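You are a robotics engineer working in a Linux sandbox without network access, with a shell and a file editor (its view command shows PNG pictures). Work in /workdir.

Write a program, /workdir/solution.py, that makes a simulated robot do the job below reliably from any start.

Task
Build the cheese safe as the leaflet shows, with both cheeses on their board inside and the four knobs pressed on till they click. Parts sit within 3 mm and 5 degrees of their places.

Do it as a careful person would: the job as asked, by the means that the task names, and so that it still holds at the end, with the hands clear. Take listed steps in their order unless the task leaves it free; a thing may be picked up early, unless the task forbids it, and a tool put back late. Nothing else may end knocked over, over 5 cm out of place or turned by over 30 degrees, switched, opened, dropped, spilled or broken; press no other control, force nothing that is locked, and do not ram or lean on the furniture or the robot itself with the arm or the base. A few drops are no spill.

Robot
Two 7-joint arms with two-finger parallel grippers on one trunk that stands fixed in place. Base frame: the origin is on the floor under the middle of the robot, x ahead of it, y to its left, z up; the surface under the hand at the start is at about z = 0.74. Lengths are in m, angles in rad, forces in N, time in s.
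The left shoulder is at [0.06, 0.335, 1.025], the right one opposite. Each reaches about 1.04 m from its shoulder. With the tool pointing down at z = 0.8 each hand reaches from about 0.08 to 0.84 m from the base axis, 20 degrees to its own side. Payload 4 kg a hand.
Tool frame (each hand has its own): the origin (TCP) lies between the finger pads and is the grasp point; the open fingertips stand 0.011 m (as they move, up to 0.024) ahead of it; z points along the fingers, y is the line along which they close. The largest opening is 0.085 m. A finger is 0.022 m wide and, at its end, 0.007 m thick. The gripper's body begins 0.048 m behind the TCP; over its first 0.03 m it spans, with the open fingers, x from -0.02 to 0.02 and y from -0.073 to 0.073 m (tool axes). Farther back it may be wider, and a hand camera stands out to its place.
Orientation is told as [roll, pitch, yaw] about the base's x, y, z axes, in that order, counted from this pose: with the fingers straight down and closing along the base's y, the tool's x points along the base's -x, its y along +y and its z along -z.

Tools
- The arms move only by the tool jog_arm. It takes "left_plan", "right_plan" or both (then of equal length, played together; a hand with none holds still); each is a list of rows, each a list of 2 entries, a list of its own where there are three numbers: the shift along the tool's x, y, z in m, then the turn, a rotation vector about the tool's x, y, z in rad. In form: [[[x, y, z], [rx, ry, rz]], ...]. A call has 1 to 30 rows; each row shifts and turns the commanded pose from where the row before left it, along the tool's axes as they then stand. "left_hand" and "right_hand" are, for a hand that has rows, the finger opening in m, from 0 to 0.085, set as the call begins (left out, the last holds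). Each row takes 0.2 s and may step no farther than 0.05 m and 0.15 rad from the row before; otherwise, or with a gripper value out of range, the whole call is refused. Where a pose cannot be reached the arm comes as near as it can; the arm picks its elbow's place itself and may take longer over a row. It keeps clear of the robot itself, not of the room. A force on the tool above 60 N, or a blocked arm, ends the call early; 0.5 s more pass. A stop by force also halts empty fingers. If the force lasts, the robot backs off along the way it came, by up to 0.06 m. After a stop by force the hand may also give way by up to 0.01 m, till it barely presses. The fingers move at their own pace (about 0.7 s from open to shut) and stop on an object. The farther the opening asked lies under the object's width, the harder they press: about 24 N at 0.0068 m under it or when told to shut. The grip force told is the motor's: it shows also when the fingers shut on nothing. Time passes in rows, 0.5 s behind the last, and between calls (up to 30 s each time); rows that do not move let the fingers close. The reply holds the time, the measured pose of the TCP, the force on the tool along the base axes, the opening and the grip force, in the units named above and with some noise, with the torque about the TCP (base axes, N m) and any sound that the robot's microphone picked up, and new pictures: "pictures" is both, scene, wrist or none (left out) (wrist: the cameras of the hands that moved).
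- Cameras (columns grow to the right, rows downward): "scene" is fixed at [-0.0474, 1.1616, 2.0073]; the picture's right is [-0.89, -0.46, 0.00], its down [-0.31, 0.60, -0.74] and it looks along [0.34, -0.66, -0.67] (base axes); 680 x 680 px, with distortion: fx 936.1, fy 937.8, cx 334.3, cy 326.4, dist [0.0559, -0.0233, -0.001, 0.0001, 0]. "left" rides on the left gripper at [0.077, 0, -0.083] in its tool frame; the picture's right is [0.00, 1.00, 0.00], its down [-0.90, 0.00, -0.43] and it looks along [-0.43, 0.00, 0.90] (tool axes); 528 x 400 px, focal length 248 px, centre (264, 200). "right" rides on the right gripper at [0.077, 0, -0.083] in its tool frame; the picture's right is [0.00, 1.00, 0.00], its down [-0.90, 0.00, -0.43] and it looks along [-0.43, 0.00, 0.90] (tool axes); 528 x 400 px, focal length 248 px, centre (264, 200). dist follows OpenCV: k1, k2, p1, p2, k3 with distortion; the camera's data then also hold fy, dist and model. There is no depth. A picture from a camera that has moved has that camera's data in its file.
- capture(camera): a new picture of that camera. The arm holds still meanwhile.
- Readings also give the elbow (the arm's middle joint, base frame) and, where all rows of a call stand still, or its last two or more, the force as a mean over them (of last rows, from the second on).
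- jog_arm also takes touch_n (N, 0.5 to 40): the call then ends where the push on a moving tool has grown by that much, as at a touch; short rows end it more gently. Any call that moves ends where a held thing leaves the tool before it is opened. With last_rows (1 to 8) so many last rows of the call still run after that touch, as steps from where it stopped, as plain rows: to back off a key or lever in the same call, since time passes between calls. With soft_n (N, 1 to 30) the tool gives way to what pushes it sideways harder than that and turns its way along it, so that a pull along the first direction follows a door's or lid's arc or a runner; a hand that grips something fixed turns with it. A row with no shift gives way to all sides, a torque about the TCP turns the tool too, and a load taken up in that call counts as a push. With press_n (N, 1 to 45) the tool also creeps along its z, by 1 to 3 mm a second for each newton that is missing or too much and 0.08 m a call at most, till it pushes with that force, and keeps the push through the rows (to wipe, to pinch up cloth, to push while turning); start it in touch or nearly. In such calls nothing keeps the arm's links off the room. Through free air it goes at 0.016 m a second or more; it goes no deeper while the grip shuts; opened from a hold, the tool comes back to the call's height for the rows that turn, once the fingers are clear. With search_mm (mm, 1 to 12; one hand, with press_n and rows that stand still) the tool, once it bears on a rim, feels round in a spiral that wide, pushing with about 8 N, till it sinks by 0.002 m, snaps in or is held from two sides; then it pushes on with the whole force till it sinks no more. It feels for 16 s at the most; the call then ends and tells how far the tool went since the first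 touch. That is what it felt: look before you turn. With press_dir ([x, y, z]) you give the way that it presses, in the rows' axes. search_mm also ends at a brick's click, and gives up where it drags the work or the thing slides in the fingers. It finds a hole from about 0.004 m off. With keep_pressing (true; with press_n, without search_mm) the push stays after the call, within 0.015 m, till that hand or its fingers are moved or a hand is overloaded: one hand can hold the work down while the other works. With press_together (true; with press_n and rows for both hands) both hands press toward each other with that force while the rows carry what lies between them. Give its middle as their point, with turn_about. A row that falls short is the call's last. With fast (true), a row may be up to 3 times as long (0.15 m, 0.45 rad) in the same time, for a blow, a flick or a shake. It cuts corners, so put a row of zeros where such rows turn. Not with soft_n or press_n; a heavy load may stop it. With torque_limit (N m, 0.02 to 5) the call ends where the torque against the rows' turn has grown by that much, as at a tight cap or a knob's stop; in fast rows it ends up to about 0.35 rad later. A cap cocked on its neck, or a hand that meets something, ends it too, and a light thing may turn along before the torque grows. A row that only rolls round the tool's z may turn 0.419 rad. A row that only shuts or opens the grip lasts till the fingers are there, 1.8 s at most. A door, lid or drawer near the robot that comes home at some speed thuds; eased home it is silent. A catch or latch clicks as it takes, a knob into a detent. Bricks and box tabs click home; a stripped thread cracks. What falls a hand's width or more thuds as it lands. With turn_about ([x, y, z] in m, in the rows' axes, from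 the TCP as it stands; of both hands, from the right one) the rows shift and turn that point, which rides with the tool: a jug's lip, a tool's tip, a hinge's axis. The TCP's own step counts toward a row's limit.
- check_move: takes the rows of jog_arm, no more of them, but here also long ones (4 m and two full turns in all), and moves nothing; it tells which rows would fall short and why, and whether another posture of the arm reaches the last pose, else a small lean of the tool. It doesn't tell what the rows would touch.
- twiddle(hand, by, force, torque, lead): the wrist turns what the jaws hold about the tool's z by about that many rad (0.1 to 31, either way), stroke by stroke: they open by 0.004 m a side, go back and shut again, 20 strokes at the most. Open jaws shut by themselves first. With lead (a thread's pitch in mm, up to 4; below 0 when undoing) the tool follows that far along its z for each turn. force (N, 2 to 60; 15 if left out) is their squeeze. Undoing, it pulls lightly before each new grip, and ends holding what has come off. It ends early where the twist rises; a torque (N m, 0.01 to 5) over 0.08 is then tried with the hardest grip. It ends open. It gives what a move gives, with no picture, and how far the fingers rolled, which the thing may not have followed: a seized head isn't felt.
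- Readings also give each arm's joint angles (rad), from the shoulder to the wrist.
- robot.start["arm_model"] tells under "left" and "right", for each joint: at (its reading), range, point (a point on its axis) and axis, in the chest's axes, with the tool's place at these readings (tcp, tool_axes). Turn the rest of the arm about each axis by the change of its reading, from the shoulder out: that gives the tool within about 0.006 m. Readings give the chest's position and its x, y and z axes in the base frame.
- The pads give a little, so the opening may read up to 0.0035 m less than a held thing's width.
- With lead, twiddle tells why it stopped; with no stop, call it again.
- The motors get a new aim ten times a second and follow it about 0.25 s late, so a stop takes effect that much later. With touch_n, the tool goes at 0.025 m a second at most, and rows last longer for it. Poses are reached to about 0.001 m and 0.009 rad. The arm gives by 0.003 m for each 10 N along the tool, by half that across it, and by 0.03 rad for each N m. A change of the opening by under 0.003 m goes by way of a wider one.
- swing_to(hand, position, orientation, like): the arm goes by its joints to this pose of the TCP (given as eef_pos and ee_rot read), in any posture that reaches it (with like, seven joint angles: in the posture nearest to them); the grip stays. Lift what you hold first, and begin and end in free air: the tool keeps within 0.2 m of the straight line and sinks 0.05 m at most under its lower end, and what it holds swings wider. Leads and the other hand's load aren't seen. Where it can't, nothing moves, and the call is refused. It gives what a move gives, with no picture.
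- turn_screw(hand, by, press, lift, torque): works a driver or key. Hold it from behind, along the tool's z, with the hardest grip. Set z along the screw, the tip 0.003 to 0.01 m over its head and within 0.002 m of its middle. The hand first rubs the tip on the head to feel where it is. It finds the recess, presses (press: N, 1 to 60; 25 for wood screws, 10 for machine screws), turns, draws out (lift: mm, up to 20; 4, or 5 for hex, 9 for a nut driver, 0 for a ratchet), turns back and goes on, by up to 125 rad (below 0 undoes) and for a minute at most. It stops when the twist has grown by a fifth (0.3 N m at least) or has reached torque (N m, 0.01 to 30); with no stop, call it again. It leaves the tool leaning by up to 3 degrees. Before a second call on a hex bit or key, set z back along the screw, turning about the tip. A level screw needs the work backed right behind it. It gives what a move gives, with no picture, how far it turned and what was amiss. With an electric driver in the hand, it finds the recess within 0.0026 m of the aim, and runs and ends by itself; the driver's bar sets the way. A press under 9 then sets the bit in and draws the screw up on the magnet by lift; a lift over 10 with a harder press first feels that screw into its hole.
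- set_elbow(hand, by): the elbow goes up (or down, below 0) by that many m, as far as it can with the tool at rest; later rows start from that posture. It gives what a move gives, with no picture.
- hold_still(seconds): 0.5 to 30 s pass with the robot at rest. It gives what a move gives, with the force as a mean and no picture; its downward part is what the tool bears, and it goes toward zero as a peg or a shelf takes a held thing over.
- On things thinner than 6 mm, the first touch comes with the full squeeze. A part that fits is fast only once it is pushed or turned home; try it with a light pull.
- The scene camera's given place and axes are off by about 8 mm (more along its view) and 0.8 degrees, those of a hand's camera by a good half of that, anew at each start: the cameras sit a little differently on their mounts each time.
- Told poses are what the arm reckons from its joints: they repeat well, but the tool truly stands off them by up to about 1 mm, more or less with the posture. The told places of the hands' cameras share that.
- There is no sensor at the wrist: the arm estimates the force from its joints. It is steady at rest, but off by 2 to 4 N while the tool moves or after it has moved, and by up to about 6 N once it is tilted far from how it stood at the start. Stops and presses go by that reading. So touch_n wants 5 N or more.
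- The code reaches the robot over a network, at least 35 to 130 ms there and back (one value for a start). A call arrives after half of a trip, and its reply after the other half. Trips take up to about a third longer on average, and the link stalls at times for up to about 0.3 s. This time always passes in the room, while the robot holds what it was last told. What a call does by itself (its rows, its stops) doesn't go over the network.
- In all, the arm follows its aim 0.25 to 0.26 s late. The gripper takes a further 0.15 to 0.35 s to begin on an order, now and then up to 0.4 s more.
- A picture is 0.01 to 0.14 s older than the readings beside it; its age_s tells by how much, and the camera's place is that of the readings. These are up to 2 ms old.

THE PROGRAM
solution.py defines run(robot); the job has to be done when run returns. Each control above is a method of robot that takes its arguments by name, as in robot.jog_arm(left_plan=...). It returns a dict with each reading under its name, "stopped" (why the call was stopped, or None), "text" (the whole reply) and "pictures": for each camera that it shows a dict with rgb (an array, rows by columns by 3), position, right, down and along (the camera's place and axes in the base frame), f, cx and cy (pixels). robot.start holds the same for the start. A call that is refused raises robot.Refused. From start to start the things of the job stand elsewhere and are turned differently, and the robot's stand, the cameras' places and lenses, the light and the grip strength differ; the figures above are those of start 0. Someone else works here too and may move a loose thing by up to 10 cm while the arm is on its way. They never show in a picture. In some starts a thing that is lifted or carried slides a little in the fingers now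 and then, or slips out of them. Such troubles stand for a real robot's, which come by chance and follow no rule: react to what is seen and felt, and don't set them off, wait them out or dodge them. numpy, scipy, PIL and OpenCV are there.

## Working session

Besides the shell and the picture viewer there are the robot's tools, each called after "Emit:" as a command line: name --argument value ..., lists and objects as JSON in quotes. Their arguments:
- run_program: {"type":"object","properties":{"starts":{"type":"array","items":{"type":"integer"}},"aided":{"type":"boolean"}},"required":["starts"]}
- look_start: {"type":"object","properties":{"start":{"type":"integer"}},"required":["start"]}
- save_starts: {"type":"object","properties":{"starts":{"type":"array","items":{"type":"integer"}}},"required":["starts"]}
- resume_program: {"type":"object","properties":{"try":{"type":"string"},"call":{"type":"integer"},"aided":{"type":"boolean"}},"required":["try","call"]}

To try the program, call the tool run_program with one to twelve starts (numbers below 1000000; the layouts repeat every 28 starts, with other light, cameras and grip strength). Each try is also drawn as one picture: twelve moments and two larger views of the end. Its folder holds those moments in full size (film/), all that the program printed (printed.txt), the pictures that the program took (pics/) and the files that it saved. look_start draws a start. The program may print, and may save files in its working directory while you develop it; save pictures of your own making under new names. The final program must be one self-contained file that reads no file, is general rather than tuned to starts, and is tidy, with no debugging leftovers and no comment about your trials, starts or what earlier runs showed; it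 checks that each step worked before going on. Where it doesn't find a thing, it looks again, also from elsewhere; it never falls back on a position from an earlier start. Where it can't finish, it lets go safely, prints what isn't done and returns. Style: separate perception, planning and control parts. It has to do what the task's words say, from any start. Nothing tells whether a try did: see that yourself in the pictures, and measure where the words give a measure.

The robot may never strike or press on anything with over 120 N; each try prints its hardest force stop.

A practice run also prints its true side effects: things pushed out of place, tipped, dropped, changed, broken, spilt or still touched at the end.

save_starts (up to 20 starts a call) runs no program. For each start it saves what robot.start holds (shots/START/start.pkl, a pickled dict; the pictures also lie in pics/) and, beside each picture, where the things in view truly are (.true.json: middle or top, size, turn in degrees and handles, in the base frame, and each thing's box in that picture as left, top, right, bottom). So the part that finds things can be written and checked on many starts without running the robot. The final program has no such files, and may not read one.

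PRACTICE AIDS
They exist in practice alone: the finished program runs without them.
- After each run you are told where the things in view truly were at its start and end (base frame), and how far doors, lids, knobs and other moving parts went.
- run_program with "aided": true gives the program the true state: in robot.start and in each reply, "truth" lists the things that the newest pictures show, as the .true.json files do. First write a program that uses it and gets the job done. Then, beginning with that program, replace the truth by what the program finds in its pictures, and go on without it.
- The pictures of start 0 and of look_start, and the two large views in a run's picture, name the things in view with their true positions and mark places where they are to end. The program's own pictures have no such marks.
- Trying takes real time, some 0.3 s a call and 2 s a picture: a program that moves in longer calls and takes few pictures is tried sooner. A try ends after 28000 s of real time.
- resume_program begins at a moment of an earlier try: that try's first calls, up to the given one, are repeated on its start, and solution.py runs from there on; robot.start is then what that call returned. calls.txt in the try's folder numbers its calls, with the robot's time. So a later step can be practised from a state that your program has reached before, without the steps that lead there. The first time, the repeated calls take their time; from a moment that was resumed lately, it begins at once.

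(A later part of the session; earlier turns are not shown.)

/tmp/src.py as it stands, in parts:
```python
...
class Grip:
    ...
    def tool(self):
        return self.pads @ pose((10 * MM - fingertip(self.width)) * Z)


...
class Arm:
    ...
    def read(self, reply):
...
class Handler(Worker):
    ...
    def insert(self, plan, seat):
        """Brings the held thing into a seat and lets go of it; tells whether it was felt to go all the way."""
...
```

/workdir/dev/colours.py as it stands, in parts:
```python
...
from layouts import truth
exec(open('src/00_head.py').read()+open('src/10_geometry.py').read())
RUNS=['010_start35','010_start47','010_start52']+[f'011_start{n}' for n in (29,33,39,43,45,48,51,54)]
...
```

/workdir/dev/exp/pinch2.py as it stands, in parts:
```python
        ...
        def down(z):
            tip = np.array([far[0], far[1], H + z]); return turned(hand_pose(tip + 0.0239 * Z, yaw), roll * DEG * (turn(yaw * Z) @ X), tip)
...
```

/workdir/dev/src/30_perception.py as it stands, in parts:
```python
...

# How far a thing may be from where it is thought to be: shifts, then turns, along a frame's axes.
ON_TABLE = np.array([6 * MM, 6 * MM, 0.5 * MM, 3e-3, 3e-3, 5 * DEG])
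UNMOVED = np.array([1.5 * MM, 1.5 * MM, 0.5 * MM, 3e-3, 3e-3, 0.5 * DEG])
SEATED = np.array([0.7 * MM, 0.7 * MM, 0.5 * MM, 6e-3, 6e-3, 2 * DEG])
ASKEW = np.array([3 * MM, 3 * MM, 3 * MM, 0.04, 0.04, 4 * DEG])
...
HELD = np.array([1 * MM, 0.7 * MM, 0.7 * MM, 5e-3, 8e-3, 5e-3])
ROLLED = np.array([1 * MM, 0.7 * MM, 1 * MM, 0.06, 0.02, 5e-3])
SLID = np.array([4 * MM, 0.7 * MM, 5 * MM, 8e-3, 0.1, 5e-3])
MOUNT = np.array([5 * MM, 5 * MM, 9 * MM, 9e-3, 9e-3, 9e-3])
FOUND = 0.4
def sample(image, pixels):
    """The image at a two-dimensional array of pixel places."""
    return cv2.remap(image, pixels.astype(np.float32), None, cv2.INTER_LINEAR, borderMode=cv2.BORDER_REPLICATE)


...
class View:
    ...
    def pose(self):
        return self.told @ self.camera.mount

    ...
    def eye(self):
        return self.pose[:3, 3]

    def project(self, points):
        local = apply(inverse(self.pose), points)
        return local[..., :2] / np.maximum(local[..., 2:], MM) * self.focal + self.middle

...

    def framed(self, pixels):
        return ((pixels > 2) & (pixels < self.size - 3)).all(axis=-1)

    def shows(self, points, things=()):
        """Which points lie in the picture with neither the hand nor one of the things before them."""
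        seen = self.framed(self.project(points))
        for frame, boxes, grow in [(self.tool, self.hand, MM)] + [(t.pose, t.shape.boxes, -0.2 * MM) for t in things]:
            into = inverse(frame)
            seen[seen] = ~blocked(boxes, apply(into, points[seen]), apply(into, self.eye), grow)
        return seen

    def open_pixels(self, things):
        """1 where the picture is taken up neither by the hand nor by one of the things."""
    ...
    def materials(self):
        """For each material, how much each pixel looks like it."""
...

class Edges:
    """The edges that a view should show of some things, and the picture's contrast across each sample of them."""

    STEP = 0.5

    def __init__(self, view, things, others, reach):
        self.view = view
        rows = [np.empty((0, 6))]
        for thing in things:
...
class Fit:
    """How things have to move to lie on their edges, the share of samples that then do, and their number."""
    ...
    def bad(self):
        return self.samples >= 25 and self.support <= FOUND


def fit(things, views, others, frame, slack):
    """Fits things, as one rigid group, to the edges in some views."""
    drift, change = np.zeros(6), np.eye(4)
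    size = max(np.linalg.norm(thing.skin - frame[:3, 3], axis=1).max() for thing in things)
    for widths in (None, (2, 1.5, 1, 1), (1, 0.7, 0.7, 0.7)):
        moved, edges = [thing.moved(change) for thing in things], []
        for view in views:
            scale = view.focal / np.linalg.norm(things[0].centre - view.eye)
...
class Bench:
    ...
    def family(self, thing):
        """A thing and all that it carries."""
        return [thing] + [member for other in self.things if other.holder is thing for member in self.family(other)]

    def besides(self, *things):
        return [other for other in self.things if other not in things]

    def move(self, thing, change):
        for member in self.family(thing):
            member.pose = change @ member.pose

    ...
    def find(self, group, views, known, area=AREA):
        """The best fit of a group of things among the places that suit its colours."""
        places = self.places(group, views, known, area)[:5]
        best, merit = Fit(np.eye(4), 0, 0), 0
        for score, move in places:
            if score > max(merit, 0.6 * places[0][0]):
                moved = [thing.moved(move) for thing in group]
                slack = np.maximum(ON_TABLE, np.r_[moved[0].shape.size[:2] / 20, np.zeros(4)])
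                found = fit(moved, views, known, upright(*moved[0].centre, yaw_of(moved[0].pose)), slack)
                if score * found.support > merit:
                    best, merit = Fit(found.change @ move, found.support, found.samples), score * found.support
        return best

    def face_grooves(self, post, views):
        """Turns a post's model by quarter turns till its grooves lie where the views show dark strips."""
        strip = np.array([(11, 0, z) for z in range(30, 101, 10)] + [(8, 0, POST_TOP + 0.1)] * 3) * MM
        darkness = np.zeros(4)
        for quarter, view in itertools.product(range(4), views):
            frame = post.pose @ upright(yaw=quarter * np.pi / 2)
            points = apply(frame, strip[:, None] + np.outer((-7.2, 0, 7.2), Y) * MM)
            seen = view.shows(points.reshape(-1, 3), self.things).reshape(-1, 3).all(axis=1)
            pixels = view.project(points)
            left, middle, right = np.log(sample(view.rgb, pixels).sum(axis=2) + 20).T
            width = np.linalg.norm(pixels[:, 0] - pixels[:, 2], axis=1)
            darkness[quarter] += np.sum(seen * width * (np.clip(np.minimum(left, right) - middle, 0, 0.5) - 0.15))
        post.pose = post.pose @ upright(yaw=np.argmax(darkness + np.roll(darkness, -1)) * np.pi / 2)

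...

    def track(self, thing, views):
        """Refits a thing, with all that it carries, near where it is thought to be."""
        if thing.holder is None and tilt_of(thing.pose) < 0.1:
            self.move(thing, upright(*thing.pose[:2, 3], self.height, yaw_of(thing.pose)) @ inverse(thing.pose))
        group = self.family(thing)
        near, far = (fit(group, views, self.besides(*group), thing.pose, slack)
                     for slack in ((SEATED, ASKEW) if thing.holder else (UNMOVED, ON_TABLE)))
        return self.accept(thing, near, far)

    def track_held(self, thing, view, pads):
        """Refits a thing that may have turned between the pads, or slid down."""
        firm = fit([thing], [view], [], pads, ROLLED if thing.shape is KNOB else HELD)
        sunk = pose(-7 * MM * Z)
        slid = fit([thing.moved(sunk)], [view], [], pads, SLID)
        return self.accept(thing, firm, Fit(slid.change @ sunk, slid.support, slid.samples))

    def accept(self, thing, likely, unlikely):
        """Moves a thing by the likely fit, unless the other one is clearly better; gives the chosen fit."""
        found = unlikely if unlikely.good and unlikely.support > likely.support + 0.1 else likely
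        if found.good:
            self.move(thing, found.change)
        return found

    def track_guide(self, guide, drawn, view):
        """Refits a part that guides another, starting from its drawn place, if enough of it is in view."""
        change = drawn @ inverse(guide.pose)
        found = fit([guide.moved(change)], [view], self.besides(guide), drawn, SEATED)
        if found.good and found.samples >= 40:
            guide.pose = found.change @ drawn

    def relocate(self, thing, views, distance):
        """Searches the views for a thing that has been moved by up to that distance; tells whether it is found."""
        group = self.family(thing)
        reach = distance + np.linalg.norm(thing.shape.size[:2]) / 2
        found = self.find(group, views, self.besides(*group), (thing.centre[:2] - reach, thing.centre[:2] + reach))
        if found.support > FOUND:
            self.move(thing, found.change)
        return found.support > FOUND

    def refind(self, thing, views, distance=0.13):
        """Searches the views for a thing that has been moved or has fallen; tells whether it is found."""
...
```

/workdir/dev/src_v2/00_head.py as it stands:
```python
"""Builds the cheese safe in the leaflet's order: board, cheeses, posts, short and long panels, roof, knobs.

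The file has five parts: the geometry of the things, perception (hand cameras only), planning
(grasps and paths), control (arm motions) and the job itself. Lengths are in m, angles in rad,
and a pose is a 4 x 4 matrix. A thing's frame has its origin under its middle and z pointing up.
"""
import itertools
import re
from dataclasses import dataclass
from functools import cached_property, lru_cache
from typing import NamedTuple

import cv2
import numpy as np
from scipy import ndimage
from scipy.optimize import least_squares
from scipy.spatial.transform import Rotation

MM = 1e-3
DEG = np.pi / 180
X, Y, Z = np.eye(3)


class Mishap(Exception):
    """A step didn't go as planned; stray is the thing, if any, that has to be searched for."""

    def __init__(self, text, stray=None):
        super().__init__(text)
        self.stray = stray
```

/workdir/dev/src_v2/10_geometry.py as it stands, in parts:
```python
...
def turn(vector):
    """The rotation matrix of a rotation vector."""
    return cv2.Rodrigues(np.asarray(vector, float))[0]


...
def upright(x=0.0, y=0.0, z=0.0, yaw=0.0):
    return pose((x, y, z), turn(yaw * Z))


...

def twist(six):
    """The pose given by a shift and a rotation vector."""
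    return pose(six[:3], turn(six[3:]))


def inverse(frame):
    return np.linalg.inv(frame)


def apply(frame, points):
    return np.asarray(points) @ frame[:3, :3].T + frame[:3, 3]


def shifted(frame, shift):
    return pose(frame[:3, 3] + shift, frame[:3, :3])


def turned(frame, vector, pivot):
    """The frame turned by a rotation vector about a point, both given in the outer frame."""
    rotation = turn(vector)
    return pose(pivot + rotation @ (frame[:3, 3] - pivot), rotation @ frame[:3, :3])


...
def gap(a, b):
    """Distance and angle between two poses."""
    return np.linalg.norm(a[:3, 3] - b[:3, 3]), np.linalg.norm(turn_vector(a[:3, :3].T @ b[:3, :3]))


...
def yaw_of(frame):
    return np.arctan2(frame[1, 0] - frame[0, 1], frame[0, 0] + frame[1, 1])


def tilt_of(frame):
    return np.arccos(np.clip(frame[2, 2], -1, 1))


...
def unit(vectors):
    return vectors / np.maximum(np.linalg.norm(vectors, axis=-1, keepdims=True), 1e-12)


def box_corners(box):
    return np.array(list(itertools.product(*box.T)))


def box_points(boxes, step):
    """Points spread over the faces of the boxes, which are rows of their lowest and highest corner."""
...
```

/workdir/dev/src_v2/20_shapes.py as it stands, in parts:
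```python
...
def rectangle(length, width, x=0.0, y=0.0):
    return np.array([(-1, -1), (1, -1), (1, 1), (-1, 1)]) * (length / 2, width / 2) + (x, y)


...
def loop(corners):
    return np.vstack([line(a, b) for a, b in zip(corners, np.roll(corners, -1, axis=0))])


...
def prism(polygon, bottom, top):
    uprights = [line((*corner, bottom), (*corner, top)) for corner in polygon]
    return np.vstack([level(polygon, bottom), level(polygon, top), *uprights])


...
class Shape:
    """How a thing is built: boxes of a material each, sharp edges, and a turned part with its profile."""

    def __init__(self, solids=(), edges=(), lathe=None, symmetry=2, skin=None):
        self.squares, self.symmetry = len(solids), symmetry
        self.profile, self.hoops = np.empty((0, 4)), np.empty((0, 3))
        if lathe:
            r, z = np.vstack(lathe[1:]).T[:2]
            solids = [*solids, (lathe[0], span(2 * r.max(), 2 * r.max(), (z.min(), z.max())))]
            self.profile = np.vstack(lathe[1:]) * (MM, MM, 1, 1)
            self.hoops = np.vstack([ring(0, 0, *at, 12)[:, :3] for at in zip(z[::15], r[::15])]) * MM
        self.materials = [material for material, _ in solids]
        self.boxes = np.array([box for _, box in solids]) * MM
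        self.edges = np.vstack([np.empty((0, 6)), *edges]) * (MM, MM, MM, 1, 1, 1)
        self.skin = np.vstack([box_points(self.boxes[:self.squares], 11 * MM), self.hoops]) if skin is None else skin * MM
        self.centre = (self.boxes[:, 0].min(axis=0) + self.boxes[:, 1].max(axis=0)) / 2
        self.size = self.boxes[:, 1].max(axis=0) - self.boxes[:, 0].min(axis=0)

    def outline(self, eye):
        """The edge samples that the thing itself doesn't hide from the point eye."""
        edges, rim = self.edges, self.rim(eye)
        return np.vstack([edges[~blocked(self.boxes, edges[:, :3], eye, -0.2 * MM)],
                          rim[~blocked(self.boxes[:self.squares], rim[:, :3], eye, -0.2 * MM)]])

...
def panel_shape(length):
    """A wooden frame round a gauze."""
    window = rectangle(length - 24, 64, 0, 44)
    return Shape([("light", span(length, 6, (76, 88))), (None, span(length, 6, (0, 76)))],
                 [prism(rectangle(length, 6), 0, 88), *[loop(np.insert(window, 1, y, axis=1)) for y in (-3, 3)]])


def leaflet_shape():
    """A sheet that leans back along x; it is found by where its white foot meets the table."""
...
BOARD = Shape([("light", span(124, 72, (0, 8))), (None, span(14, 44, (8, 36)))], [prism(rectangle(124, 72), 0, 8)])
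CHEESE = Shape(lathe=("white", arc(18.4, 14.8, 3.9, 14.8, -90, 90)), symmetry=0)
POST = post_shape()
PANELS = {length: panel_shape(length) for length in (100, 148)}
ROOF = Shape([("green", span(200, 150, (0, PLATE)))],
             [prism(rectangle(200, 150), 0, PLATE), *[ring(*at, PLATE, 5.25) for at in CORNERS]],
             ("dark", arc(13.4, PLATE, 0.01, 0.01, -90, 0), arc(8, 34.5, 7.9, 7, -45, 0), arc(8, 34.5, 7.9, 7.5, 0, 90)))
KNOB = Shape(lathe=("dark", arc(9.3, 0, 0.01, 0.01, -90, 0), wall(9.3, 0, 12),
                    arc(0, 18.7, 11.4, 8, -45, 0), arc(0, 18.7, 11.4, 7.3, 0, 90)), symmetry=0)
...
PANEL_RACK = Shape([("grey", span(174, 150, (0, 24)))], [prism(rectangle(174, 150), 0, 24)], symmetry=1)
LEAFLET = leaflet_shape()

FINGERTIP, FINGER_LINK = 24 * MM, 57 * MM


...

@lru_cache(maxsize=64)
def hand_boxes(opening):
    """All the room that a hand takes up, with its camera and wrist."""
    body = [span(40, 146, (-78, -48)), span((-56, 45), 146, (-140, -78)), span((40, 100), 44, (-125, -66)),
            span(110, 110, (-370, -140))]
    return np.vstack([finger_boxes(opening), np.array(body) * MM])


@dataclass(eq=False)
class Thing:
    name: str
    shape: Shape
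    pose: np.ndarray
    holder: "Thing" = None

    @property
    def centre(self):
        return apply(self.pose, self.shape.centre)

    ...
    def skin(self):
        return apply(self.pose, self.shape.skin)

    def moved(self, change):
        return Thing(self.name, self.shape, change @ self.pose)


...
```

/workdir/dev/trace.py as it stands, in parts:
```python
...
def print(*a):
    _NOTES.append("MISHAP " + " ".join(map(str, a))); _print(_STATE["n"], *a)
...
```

```bash
cd /workdir/dev
python - <<'E'
import re
def sub(f,a,b,n=1):
    s=open(f).read();assert s.count(a)>=1,(f,a);open(f,'w').write(s.replace(a,b) if n==0 else s.replace(a,b,n))
f='src/00_head.py'
sub(f,'''    """A step didn't go as planned; stray is the thing, if any, that has to be searched for."""

    def __init__(self, text, stray=None):
        super().__init__(text)
        self.stray = stray
''','''    """A step didn't go as planned; stray is the thing, if any, whose place is no longer known."""

    def __init__(self, text, stray=None):
        super().__init__(text)
        if stray:
            stray.astray = True
''')
f='src/10_geometry.py'
sub(f,'''def twist(six):''','''def lane(tool):
    """The steepest way up between the open fingers."""
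    return unit(Z - tool[2, 1] * tool[:3, 1])


def twist(six):''')
f='src/20_shapes.py'
sub(f,'''    def __init__(self, solids=(), edges=(), lathe=None, symmetry=2, skin=None):
        self.squares, self.symmetry = len(solids), symmetry
''','''    def __init__(self, solids=(), edges=(), lathe=None, symmetry=2, reversible=False, skin=None, paint=None):
        self.squares, self.symmetry, self.reversible = len(solids), symmetry, reversible
''')
sub(f,'''        self.size = self.boxes[:, 1].max(axis=0) - self.boxes[:, 0].min(axis=0)
''','''        self.size = self.boxes[:, 1].max(axis=0) - self.boxes[:, 0].min(axis=0)
        main = box_points(self.boxes[:1], self.size.max() / 5) if self.squares else self.hoops[::3]
        self.paint = between_points(main, main.mean(axis=0), 0.1) if paint is None else paint * MM
        self.flip = turned(np.eye(4), np.pi * X, self.boxes[0].mean(axis=0) if paint is None else self.centre)
''')
sub(f,'between_points(main, main.mean(axis=0), 0.1)','0.9 * main + 0.1 * main.mean(axis=0)')
sub(f,'''    """How a thing is built: boxes of a material each, sharp edges, and a turned part with its profile."""
''','''    """How a thing is built: boxes of a material each, sharp edges, and a turned part with its profile.

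    The skin is a cloud of points all over it, the paint a few points that show its first material.
    A reversible thing is the same when it is flipped upside down.
    """
''')
sub(f,'''[prism(rectangle(length, 6), 0, 88), *[loop(np.insert(window, 1, y, axis=1)) for y in (-3, 3)]])''',
'''[prism(rectangle(length, 6), 0, 88), *[loop(np.insert(window, 1, y, axis=1)) for y in (-3, 3)]],
                 reversible=True, paint=loop(np.insert(rectangle(length - 12, 76, 0, 44), 1, 0, axis=1))[::2, :3])''')
sub(f,'''-90, 90)), symmetry=0)
POST =''','''-90, 90)), symmetry=0, reversible=True)
POST =''')
sub(f,'''@dataclass(eq=False)
class Thing:
    name: str
    shape: Shape
    pose: np.ndarray
    holder: "Thing" = None
''','''@lru_cache(maxsize=64)
def hand_points(opening):
    return box_points(hand_boxes(opening), 15 * MM)


@dataclass(eq=False)
class Thing:
    """A thing stands on the table or in its holder, unless it has fallen; it is astray while its pose is in doubt."""
    name: str
    shape: Shape
    pose: np.ndarray
    holder: "Thing" = None
    fallen: bool = False
    astray: bool = False
''')
f='src/30_perception.py'
sub(f,'''SLID = np.array([4 * MM, 0.7 * MM, 5 * MM, 8e-3, 0.1, 5e-3])
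''','''SUNK = np.array([3 * MM, 0.7 * MM, 3 * MM, 8e-3, 0.015, 5e-3])
SLID = np.array([3 * MM, 0.7 * MM, 3 * MM, 8e-3, 0.05, 5e-3])
OTHER_ARM = np.array([2.5 * MM, 2.5 * MM, 2.5 * MM, 2e-3, 2e-3, 4e-3])
''')
sub(f,'''class Edges:''','''class Swarm:
    """Searches the colours that some views show beside the known things for a thing in any pose."""

    NEUTRAL = 0.3

    def __init__(self, bench, thing, views):
        self.bench, self.shape, self.views = bench, thing.shape, views
        self.random = np.random.default_rng(0)
        self.maps = [self.evidence(view, bench.besides(thing)) for view in views]

    def evidence(self, view, known):
        """How much each pixel speaks for the thing; neutral where it may be hidden or taken for something else."""
        material = self.shape.materials[0]
        pixels = np.stack(np.meshgrid(*map(np.arange, view.size)), -1)
        ground = view.meet(pixels, self.bench.height)[..., :2].astype(np.float32)
        sides = np.roll(self.bench.outline, 1, axis=0) - self.bench.outline
        on_table = (np.abs((ground - self.bench.outline.mean(axis=0)) @ sides.T) < np.sum(sides ** 2, axis=1) / 2).all(axis=2)
        alike = [thing for thing in known if thing.shape is LEAFLET or LOOKS_ALIKE[material] & {*thing.shape.materials}]
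        telling, clear = view.open_pixels(alike) * on_table, view.open_pixels(known) * on_table
        return np.maximum(view.materials[material] * telling, self.NEUTRAL * (1 - clear)).astype(np.float32)

    def scores(self, rotations, centres, blur):
        """The mean evidence on the thing's paint, for each rotation and place of its centre."""
        points = (self.shape.paint - self.shape.centre) @ rotations.transpose(0, 2, 1) + centres[:, None]
        total = 0
        for view, evidence in zip(self.views, self.maps):
            pixels = view.project(points)
            total += np.where(view.framed(pixels), sample(cv2.GaussianBlur(evidence, (0, 0), blur), pixels), self.NEUTRAL)
        return total.mean(axis=1) / len(self.views)

    def above_table(self, rotations, centres):
        hull = self.shape.hoops[::3] if self.shape.symmetry == 0 else box_corners(self.shape.boxes[0])
        lowest = self.bench.height - (rotations[:, 2] @ (hull - self.shape.centre).T).min(axis=1)
        return np.c_[centres[:, :2], np.maximum(centres[:, 2], lowest)]

    def scatter(self, view, evidence, count):
        """Random poses, most of them level and low, that put some of the paint on a pixel of its colour."""
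        weights = np.maximum(evidence - self.NEUTRAL, 1e-6).ravel().astype(float)
        chosen = self.random.choice(len(weights), count, p=weights / weights.sum())
        hits = view.meet(np.c_[chosen % view.size[0], chosen // view.size[0]],
                         self.bench.height + 0.16 * self.random.random(count) ** 3)
        level = Rotation.from_euler("xz", np.c_[self.random.integers(4, size=count) / 4, self.random.random(count)] * 2 * np.pi)
        askew = self.random.normal(size=(count, 3)) * self.random.choice((0, 0, 0.25, 1), (count, 1))
        rotations = (Rotation.from_rotvec(askew) * level).as_matrix()
        spots = self.random.choice(self.shape.paint - self.shape.centre, count)
        return rotations, self.above_table(rotations, hits - np.einsum("nij,nj->ni", rotations, spots))

    def search(self):
        """The poses that suit the colours best, each at another place: (score, pose)."""
        seeds = [self.scatter(view, evidence, 24000 // len(self.views)) for view, evidence in zip(self.views, self.maps)]
        rotations, centres = map(np.concatenate, zip(*seeds))
        best = np.argsort(-self.scores(rotations, centres, 4))[:160]
        for spread in np.geomspace(10 * MM, MM, 14):
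            rotations, centres = (np.repeat(values[best], 30, axis=0) for values in (rotations, centres))
            steps = self.random.normal(size=(len(centres), 6)) * spread * (np.arange(len(centres)) % 30 > 0)[:, None]
            rotations = rotations @ Rotation.from_rotvec(steps[:, 3:] / self.shape.radii / 2).as_matrix()
            centres = self.above_table(rotations, centres + steps[:, :3] / 2)
            scores = self.scores(rotations, centres, 1.5 + 300 * spread)
            best = scores.reshape(-1, 30).argmax(axis=1) + np.arange(0, len(scores), 30)
        places = []
        for index in best[np.argsort(-scores[best])]:
            place = pose(centres[index], rotations[index]) @ pose(-self.shape.centre)
            if all(np.linalg.norm(apply(other, self.shape.centre) - centres[index]) > 12 * MM for _, other in places):
                places.append((scores[index], place))
        return [(score, place) for score, place in places[:4] if score > max(0.8 * places[0][0], self.NEUTRAL + 0.05)]

    def guises(self, place):
        """The poses at a place that the colours can't tell apart."""
        if self.shape.symmetry:
            return [place] if self.shape.reversible else [place, place @ self.shape.flip]
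        attitudes = [np.eye(3), turn(np.pi * X), *[turn(yaw * DEG * Z) @ turn(85 * DEG * X) for yaw in range(0, 360, 24)]]
        return [place] + [pose(apply(place, self.shape.centre), attitude) @ pose(-self.shape.centre) for attitude in attitudes]


class Edges:''')
sub(f,'''    def framed(self, pixels):''','''    def meet(self, pixels, z):
        """Where the rays through some pixels come down to a height."""
        rays = self.rays(pixels)
        return self.eye + rays * ((z - self.eye[2]) / np.minimum(rays[..., 2], -1e-3))[..., None]

    def framed(self, pixels):''')
sub(f,'''
# How far a thing may be''','''LOOKS_ALIKE = {"dark": {"dark", "grey"}, "light": {"light", "grey", "dark"}, "green": {"green"}, "white": {"white"}}

# How far a thing may be''')
sub('src/20_shapes.py','''        main = box_points''','''        self.radii = np.sqrt(np.sum(self.size ** 2) - self.size ** 2) / 2
        main = box_points''')
s=open(f).read()
a=s.index('    def track(self, thing, views):')
s=s[:a]+'''    def track(self, thing, views):
        """Refits a thing, with all that it carries, near where it is thought to be."""
        if not (thing.holder or thing.fallen):
            self.move(thing, upright(*thing.pose[:2, 3], self.height, yaw_of(thing.pose)) @ inverse(thing.pose))
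        group = [member for member in self.family(thing) if member is thing or not member.astray]
        slacks = (SEATED, ASKEW) if thing.holder or thing.fallen else (UNMOVED, ON_TABLE)
        return self.accept(thing, *[fit(group, views, self.besides(*group), thing.pose, slack) for slack in slacks])

    def track_held(self, thing, views, pads, rolls):
        """Refits a thing that may have rolled between the pads, slid down, or swung about them."""
        others, rounded = self.besides(thing), thing.shape.symmetry == 0
        firm = fit([thing], views, others, pads, ROLLED if rolls else HELD)
        slid = Fit(np.eye(4), 0, 0)
        for swings in [(0,)] if rounded else [(0, -0.15, 0.15), np.r_[-1.2:-0.25:0.15, 0.3:1.25:0.15]]:
            if max(firm.merit, slid.merit) < (0.55 if slid.samples else 0.85):
                for sink, swing in itertools.product((-6, 2, 10, 18, 26), swings):
                    start = turned(pose(-sink * MM * lane(pads)), swing * pads[:3, 1], pads[:3, 3])
                    found = fit([thing.moved(start)], views, others, pads, SUNK if rounded else SLID).after(start)
                    slid = max(slid, found, key=lambda found: found.merit)
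        return self.accept(thing, firm, slid)

    def accept(self, thing, likely, unlikely):
        """Moves a thing by the likely fit, unless the other one is clearly better; gives the chosen fit."""
        found = unlikely if unlikely.good and unlikely.support > likely.support + 0.1 else likely
        if found.good:
            self.move(thing, found.change)
        return found

    def track_guide(self, guide, drawn, view):
        """Refits a part that guides another, starting from its drawn place, if enough of it is in view."""
        change = drawn @ inverse(guide.pose)
        found = fit([guide.moved(change)], [view], self.besides(guide), drawn, SEATED)
        if found.good and found.samples >= 40:
            guide.pose = found.change @ drawn

    def register(self, view, thing):
        """Corrects the place of a view from the other arm, so that it agrees on where a thing is; tells whether it can."""
        group = self.family(thing)
        found = fit(group, [view], self.besides(*group), shifted(thing.pose, 0.08 * Z), OTHER_ARM)
        view.told = inverse(found.change) @ view.told
        return found.good

    def relocate(self, thing, views, distance):
        """Searches the views for a thing that has been moved by up to that distance; tells whether it is found."""
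        group = self.family(thing)
        reach = distance + np.linalg.norm(thing.shape.size[:2]) / 2
        found = self.find(group, views, self.besides(*group), (thing.centre[:2] - reach, thing.centre[:2] + reach))
        if found.good:
            self.move(thing, found.change)
        return found.good

    def recover(self, part, views):
        """Searches the views for a part that may have fallen and lie in any way; tells whether it is found."""
        swarm, others = Swarm(self, part, views), self.besides(part)
        slack = np.r_[np.full(3, 2.5 * MM), 2.5 * MM / part.shape.radii]
        best, merit = None, 0
        for score, place in swarm.search():
            for guise in swarm.guises(place):
                trial = Thing(part.name, part.shape, guise)
                for _ in range(2):
                    found = fit([trial], views, others, trial.pose @ pose(part.shape.centre), slack)
                    trial = trial.moved(found.change)
                if found.good and found.support + score / 2 > merit:
                    best, merit, support = trial, found.support + score / 2, found.support
        if part.holder and (found := self.track(part, views)).good and (not best or found.support > support - 0.1):
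            return True
        if best:
            part.pose = best.pose @ part.shape.flip if part.shape.reversible and best.pose[2, 2] < 0 else best.pose
            standing = tilt_of(part.pose) < 0.2 and part.skin[:, 2].min() < self.height + 3 * MM
            part.holder, part.fallen = None, not standing
            if part.shape is POST:
                self.face_grooves(part, views)
            self.track(part, views)
        return best is not None

    def review(self, views, distance=0.5):
        """Brings all things that the views show up to date; tells which of those that are astray it can't find."""
        for thing in sorted(self.things, key=lambda thing: (thing.name in PARTS, thing.astray)):
            before = thing.pose
            if thing.astray or self.track(thing, views).bad:
                found = self.recover(thing, views) if thing.name in PARTS else self.relocate(thing, views, distance)
                thing.astray &= not found
            if thing.holder and np.all(np.less(gap(before, thing.pose), (2 * MM, 3 * DEG))):
                thing.pose = before
        return [thing.name for thing in self.things if thing.astray]
'''
s=s.replace('''        return [other for other in self.things if other not in things]''','''        """The other things whose places are known."""
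        return [other for other in self.things if other not in things and not other.astray]''')
s=s.replace('''        return self.samples >= 25 and self.support <= FOUND
''','''        return self.samples >= 25 and self.support <= FOUND

    @property
    def merit(self):
        return self.support if self.samples >= 25 else 0

    def after(self, start):
        """The same fit, for the things as they were before they were moved by start."""
        return Fit(self.change @ start, self.support, self.samples)
''')
s=s.replace("best, merit = Fit(found.change @ move, found.support, found.samples), score * found.support","best, merit = found.after(move), score * found.support")
s=s.replace("view.shows(points.reshape(-1, 3), self.things)","view.shows(points.reshape(-1, 3), [post, *self.besides(post)])")
open(f,'w').write(s)
sub('src/20_shapes.py','''LEAFLET = leaflet_shape()
''','''LEAFLET = leaflet_shape()
PARTS = {"board": BOARD, "cheese": CHEESE, "post": POST, "short panel": PANELS[100], "long panel": PANELS[148],
         "roof": ROOF, "knob": KNOB}
''')
E
python -c "
from lib import *
for n,s in PARTS.items(): print(n,len(s.paint),len(s.skin),(s.radii*1e3).round(),(apply(s.flip,[0,0,0])*1e3).round(1))"
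```

```text
board 48 262 [40. 65. 72.] [0. 0. 8.]
cheese 36 108 [27. 27. 32.] [ 0.   0.  29.6]
post 20 180 [64. 64. 15.] [  0.   0. 122.]
short panel 33 242 [44. 67. 50.] [ 0.  0. 88.]
long panel 35 330 [44. 86. 74.] [ 0.  0. 88.]
roof 60 732 [ 78. 102. 125.] [0. 0. 9.]
knob 44 132 [17. 17. 16.] [ 0.  0. 26.]
```

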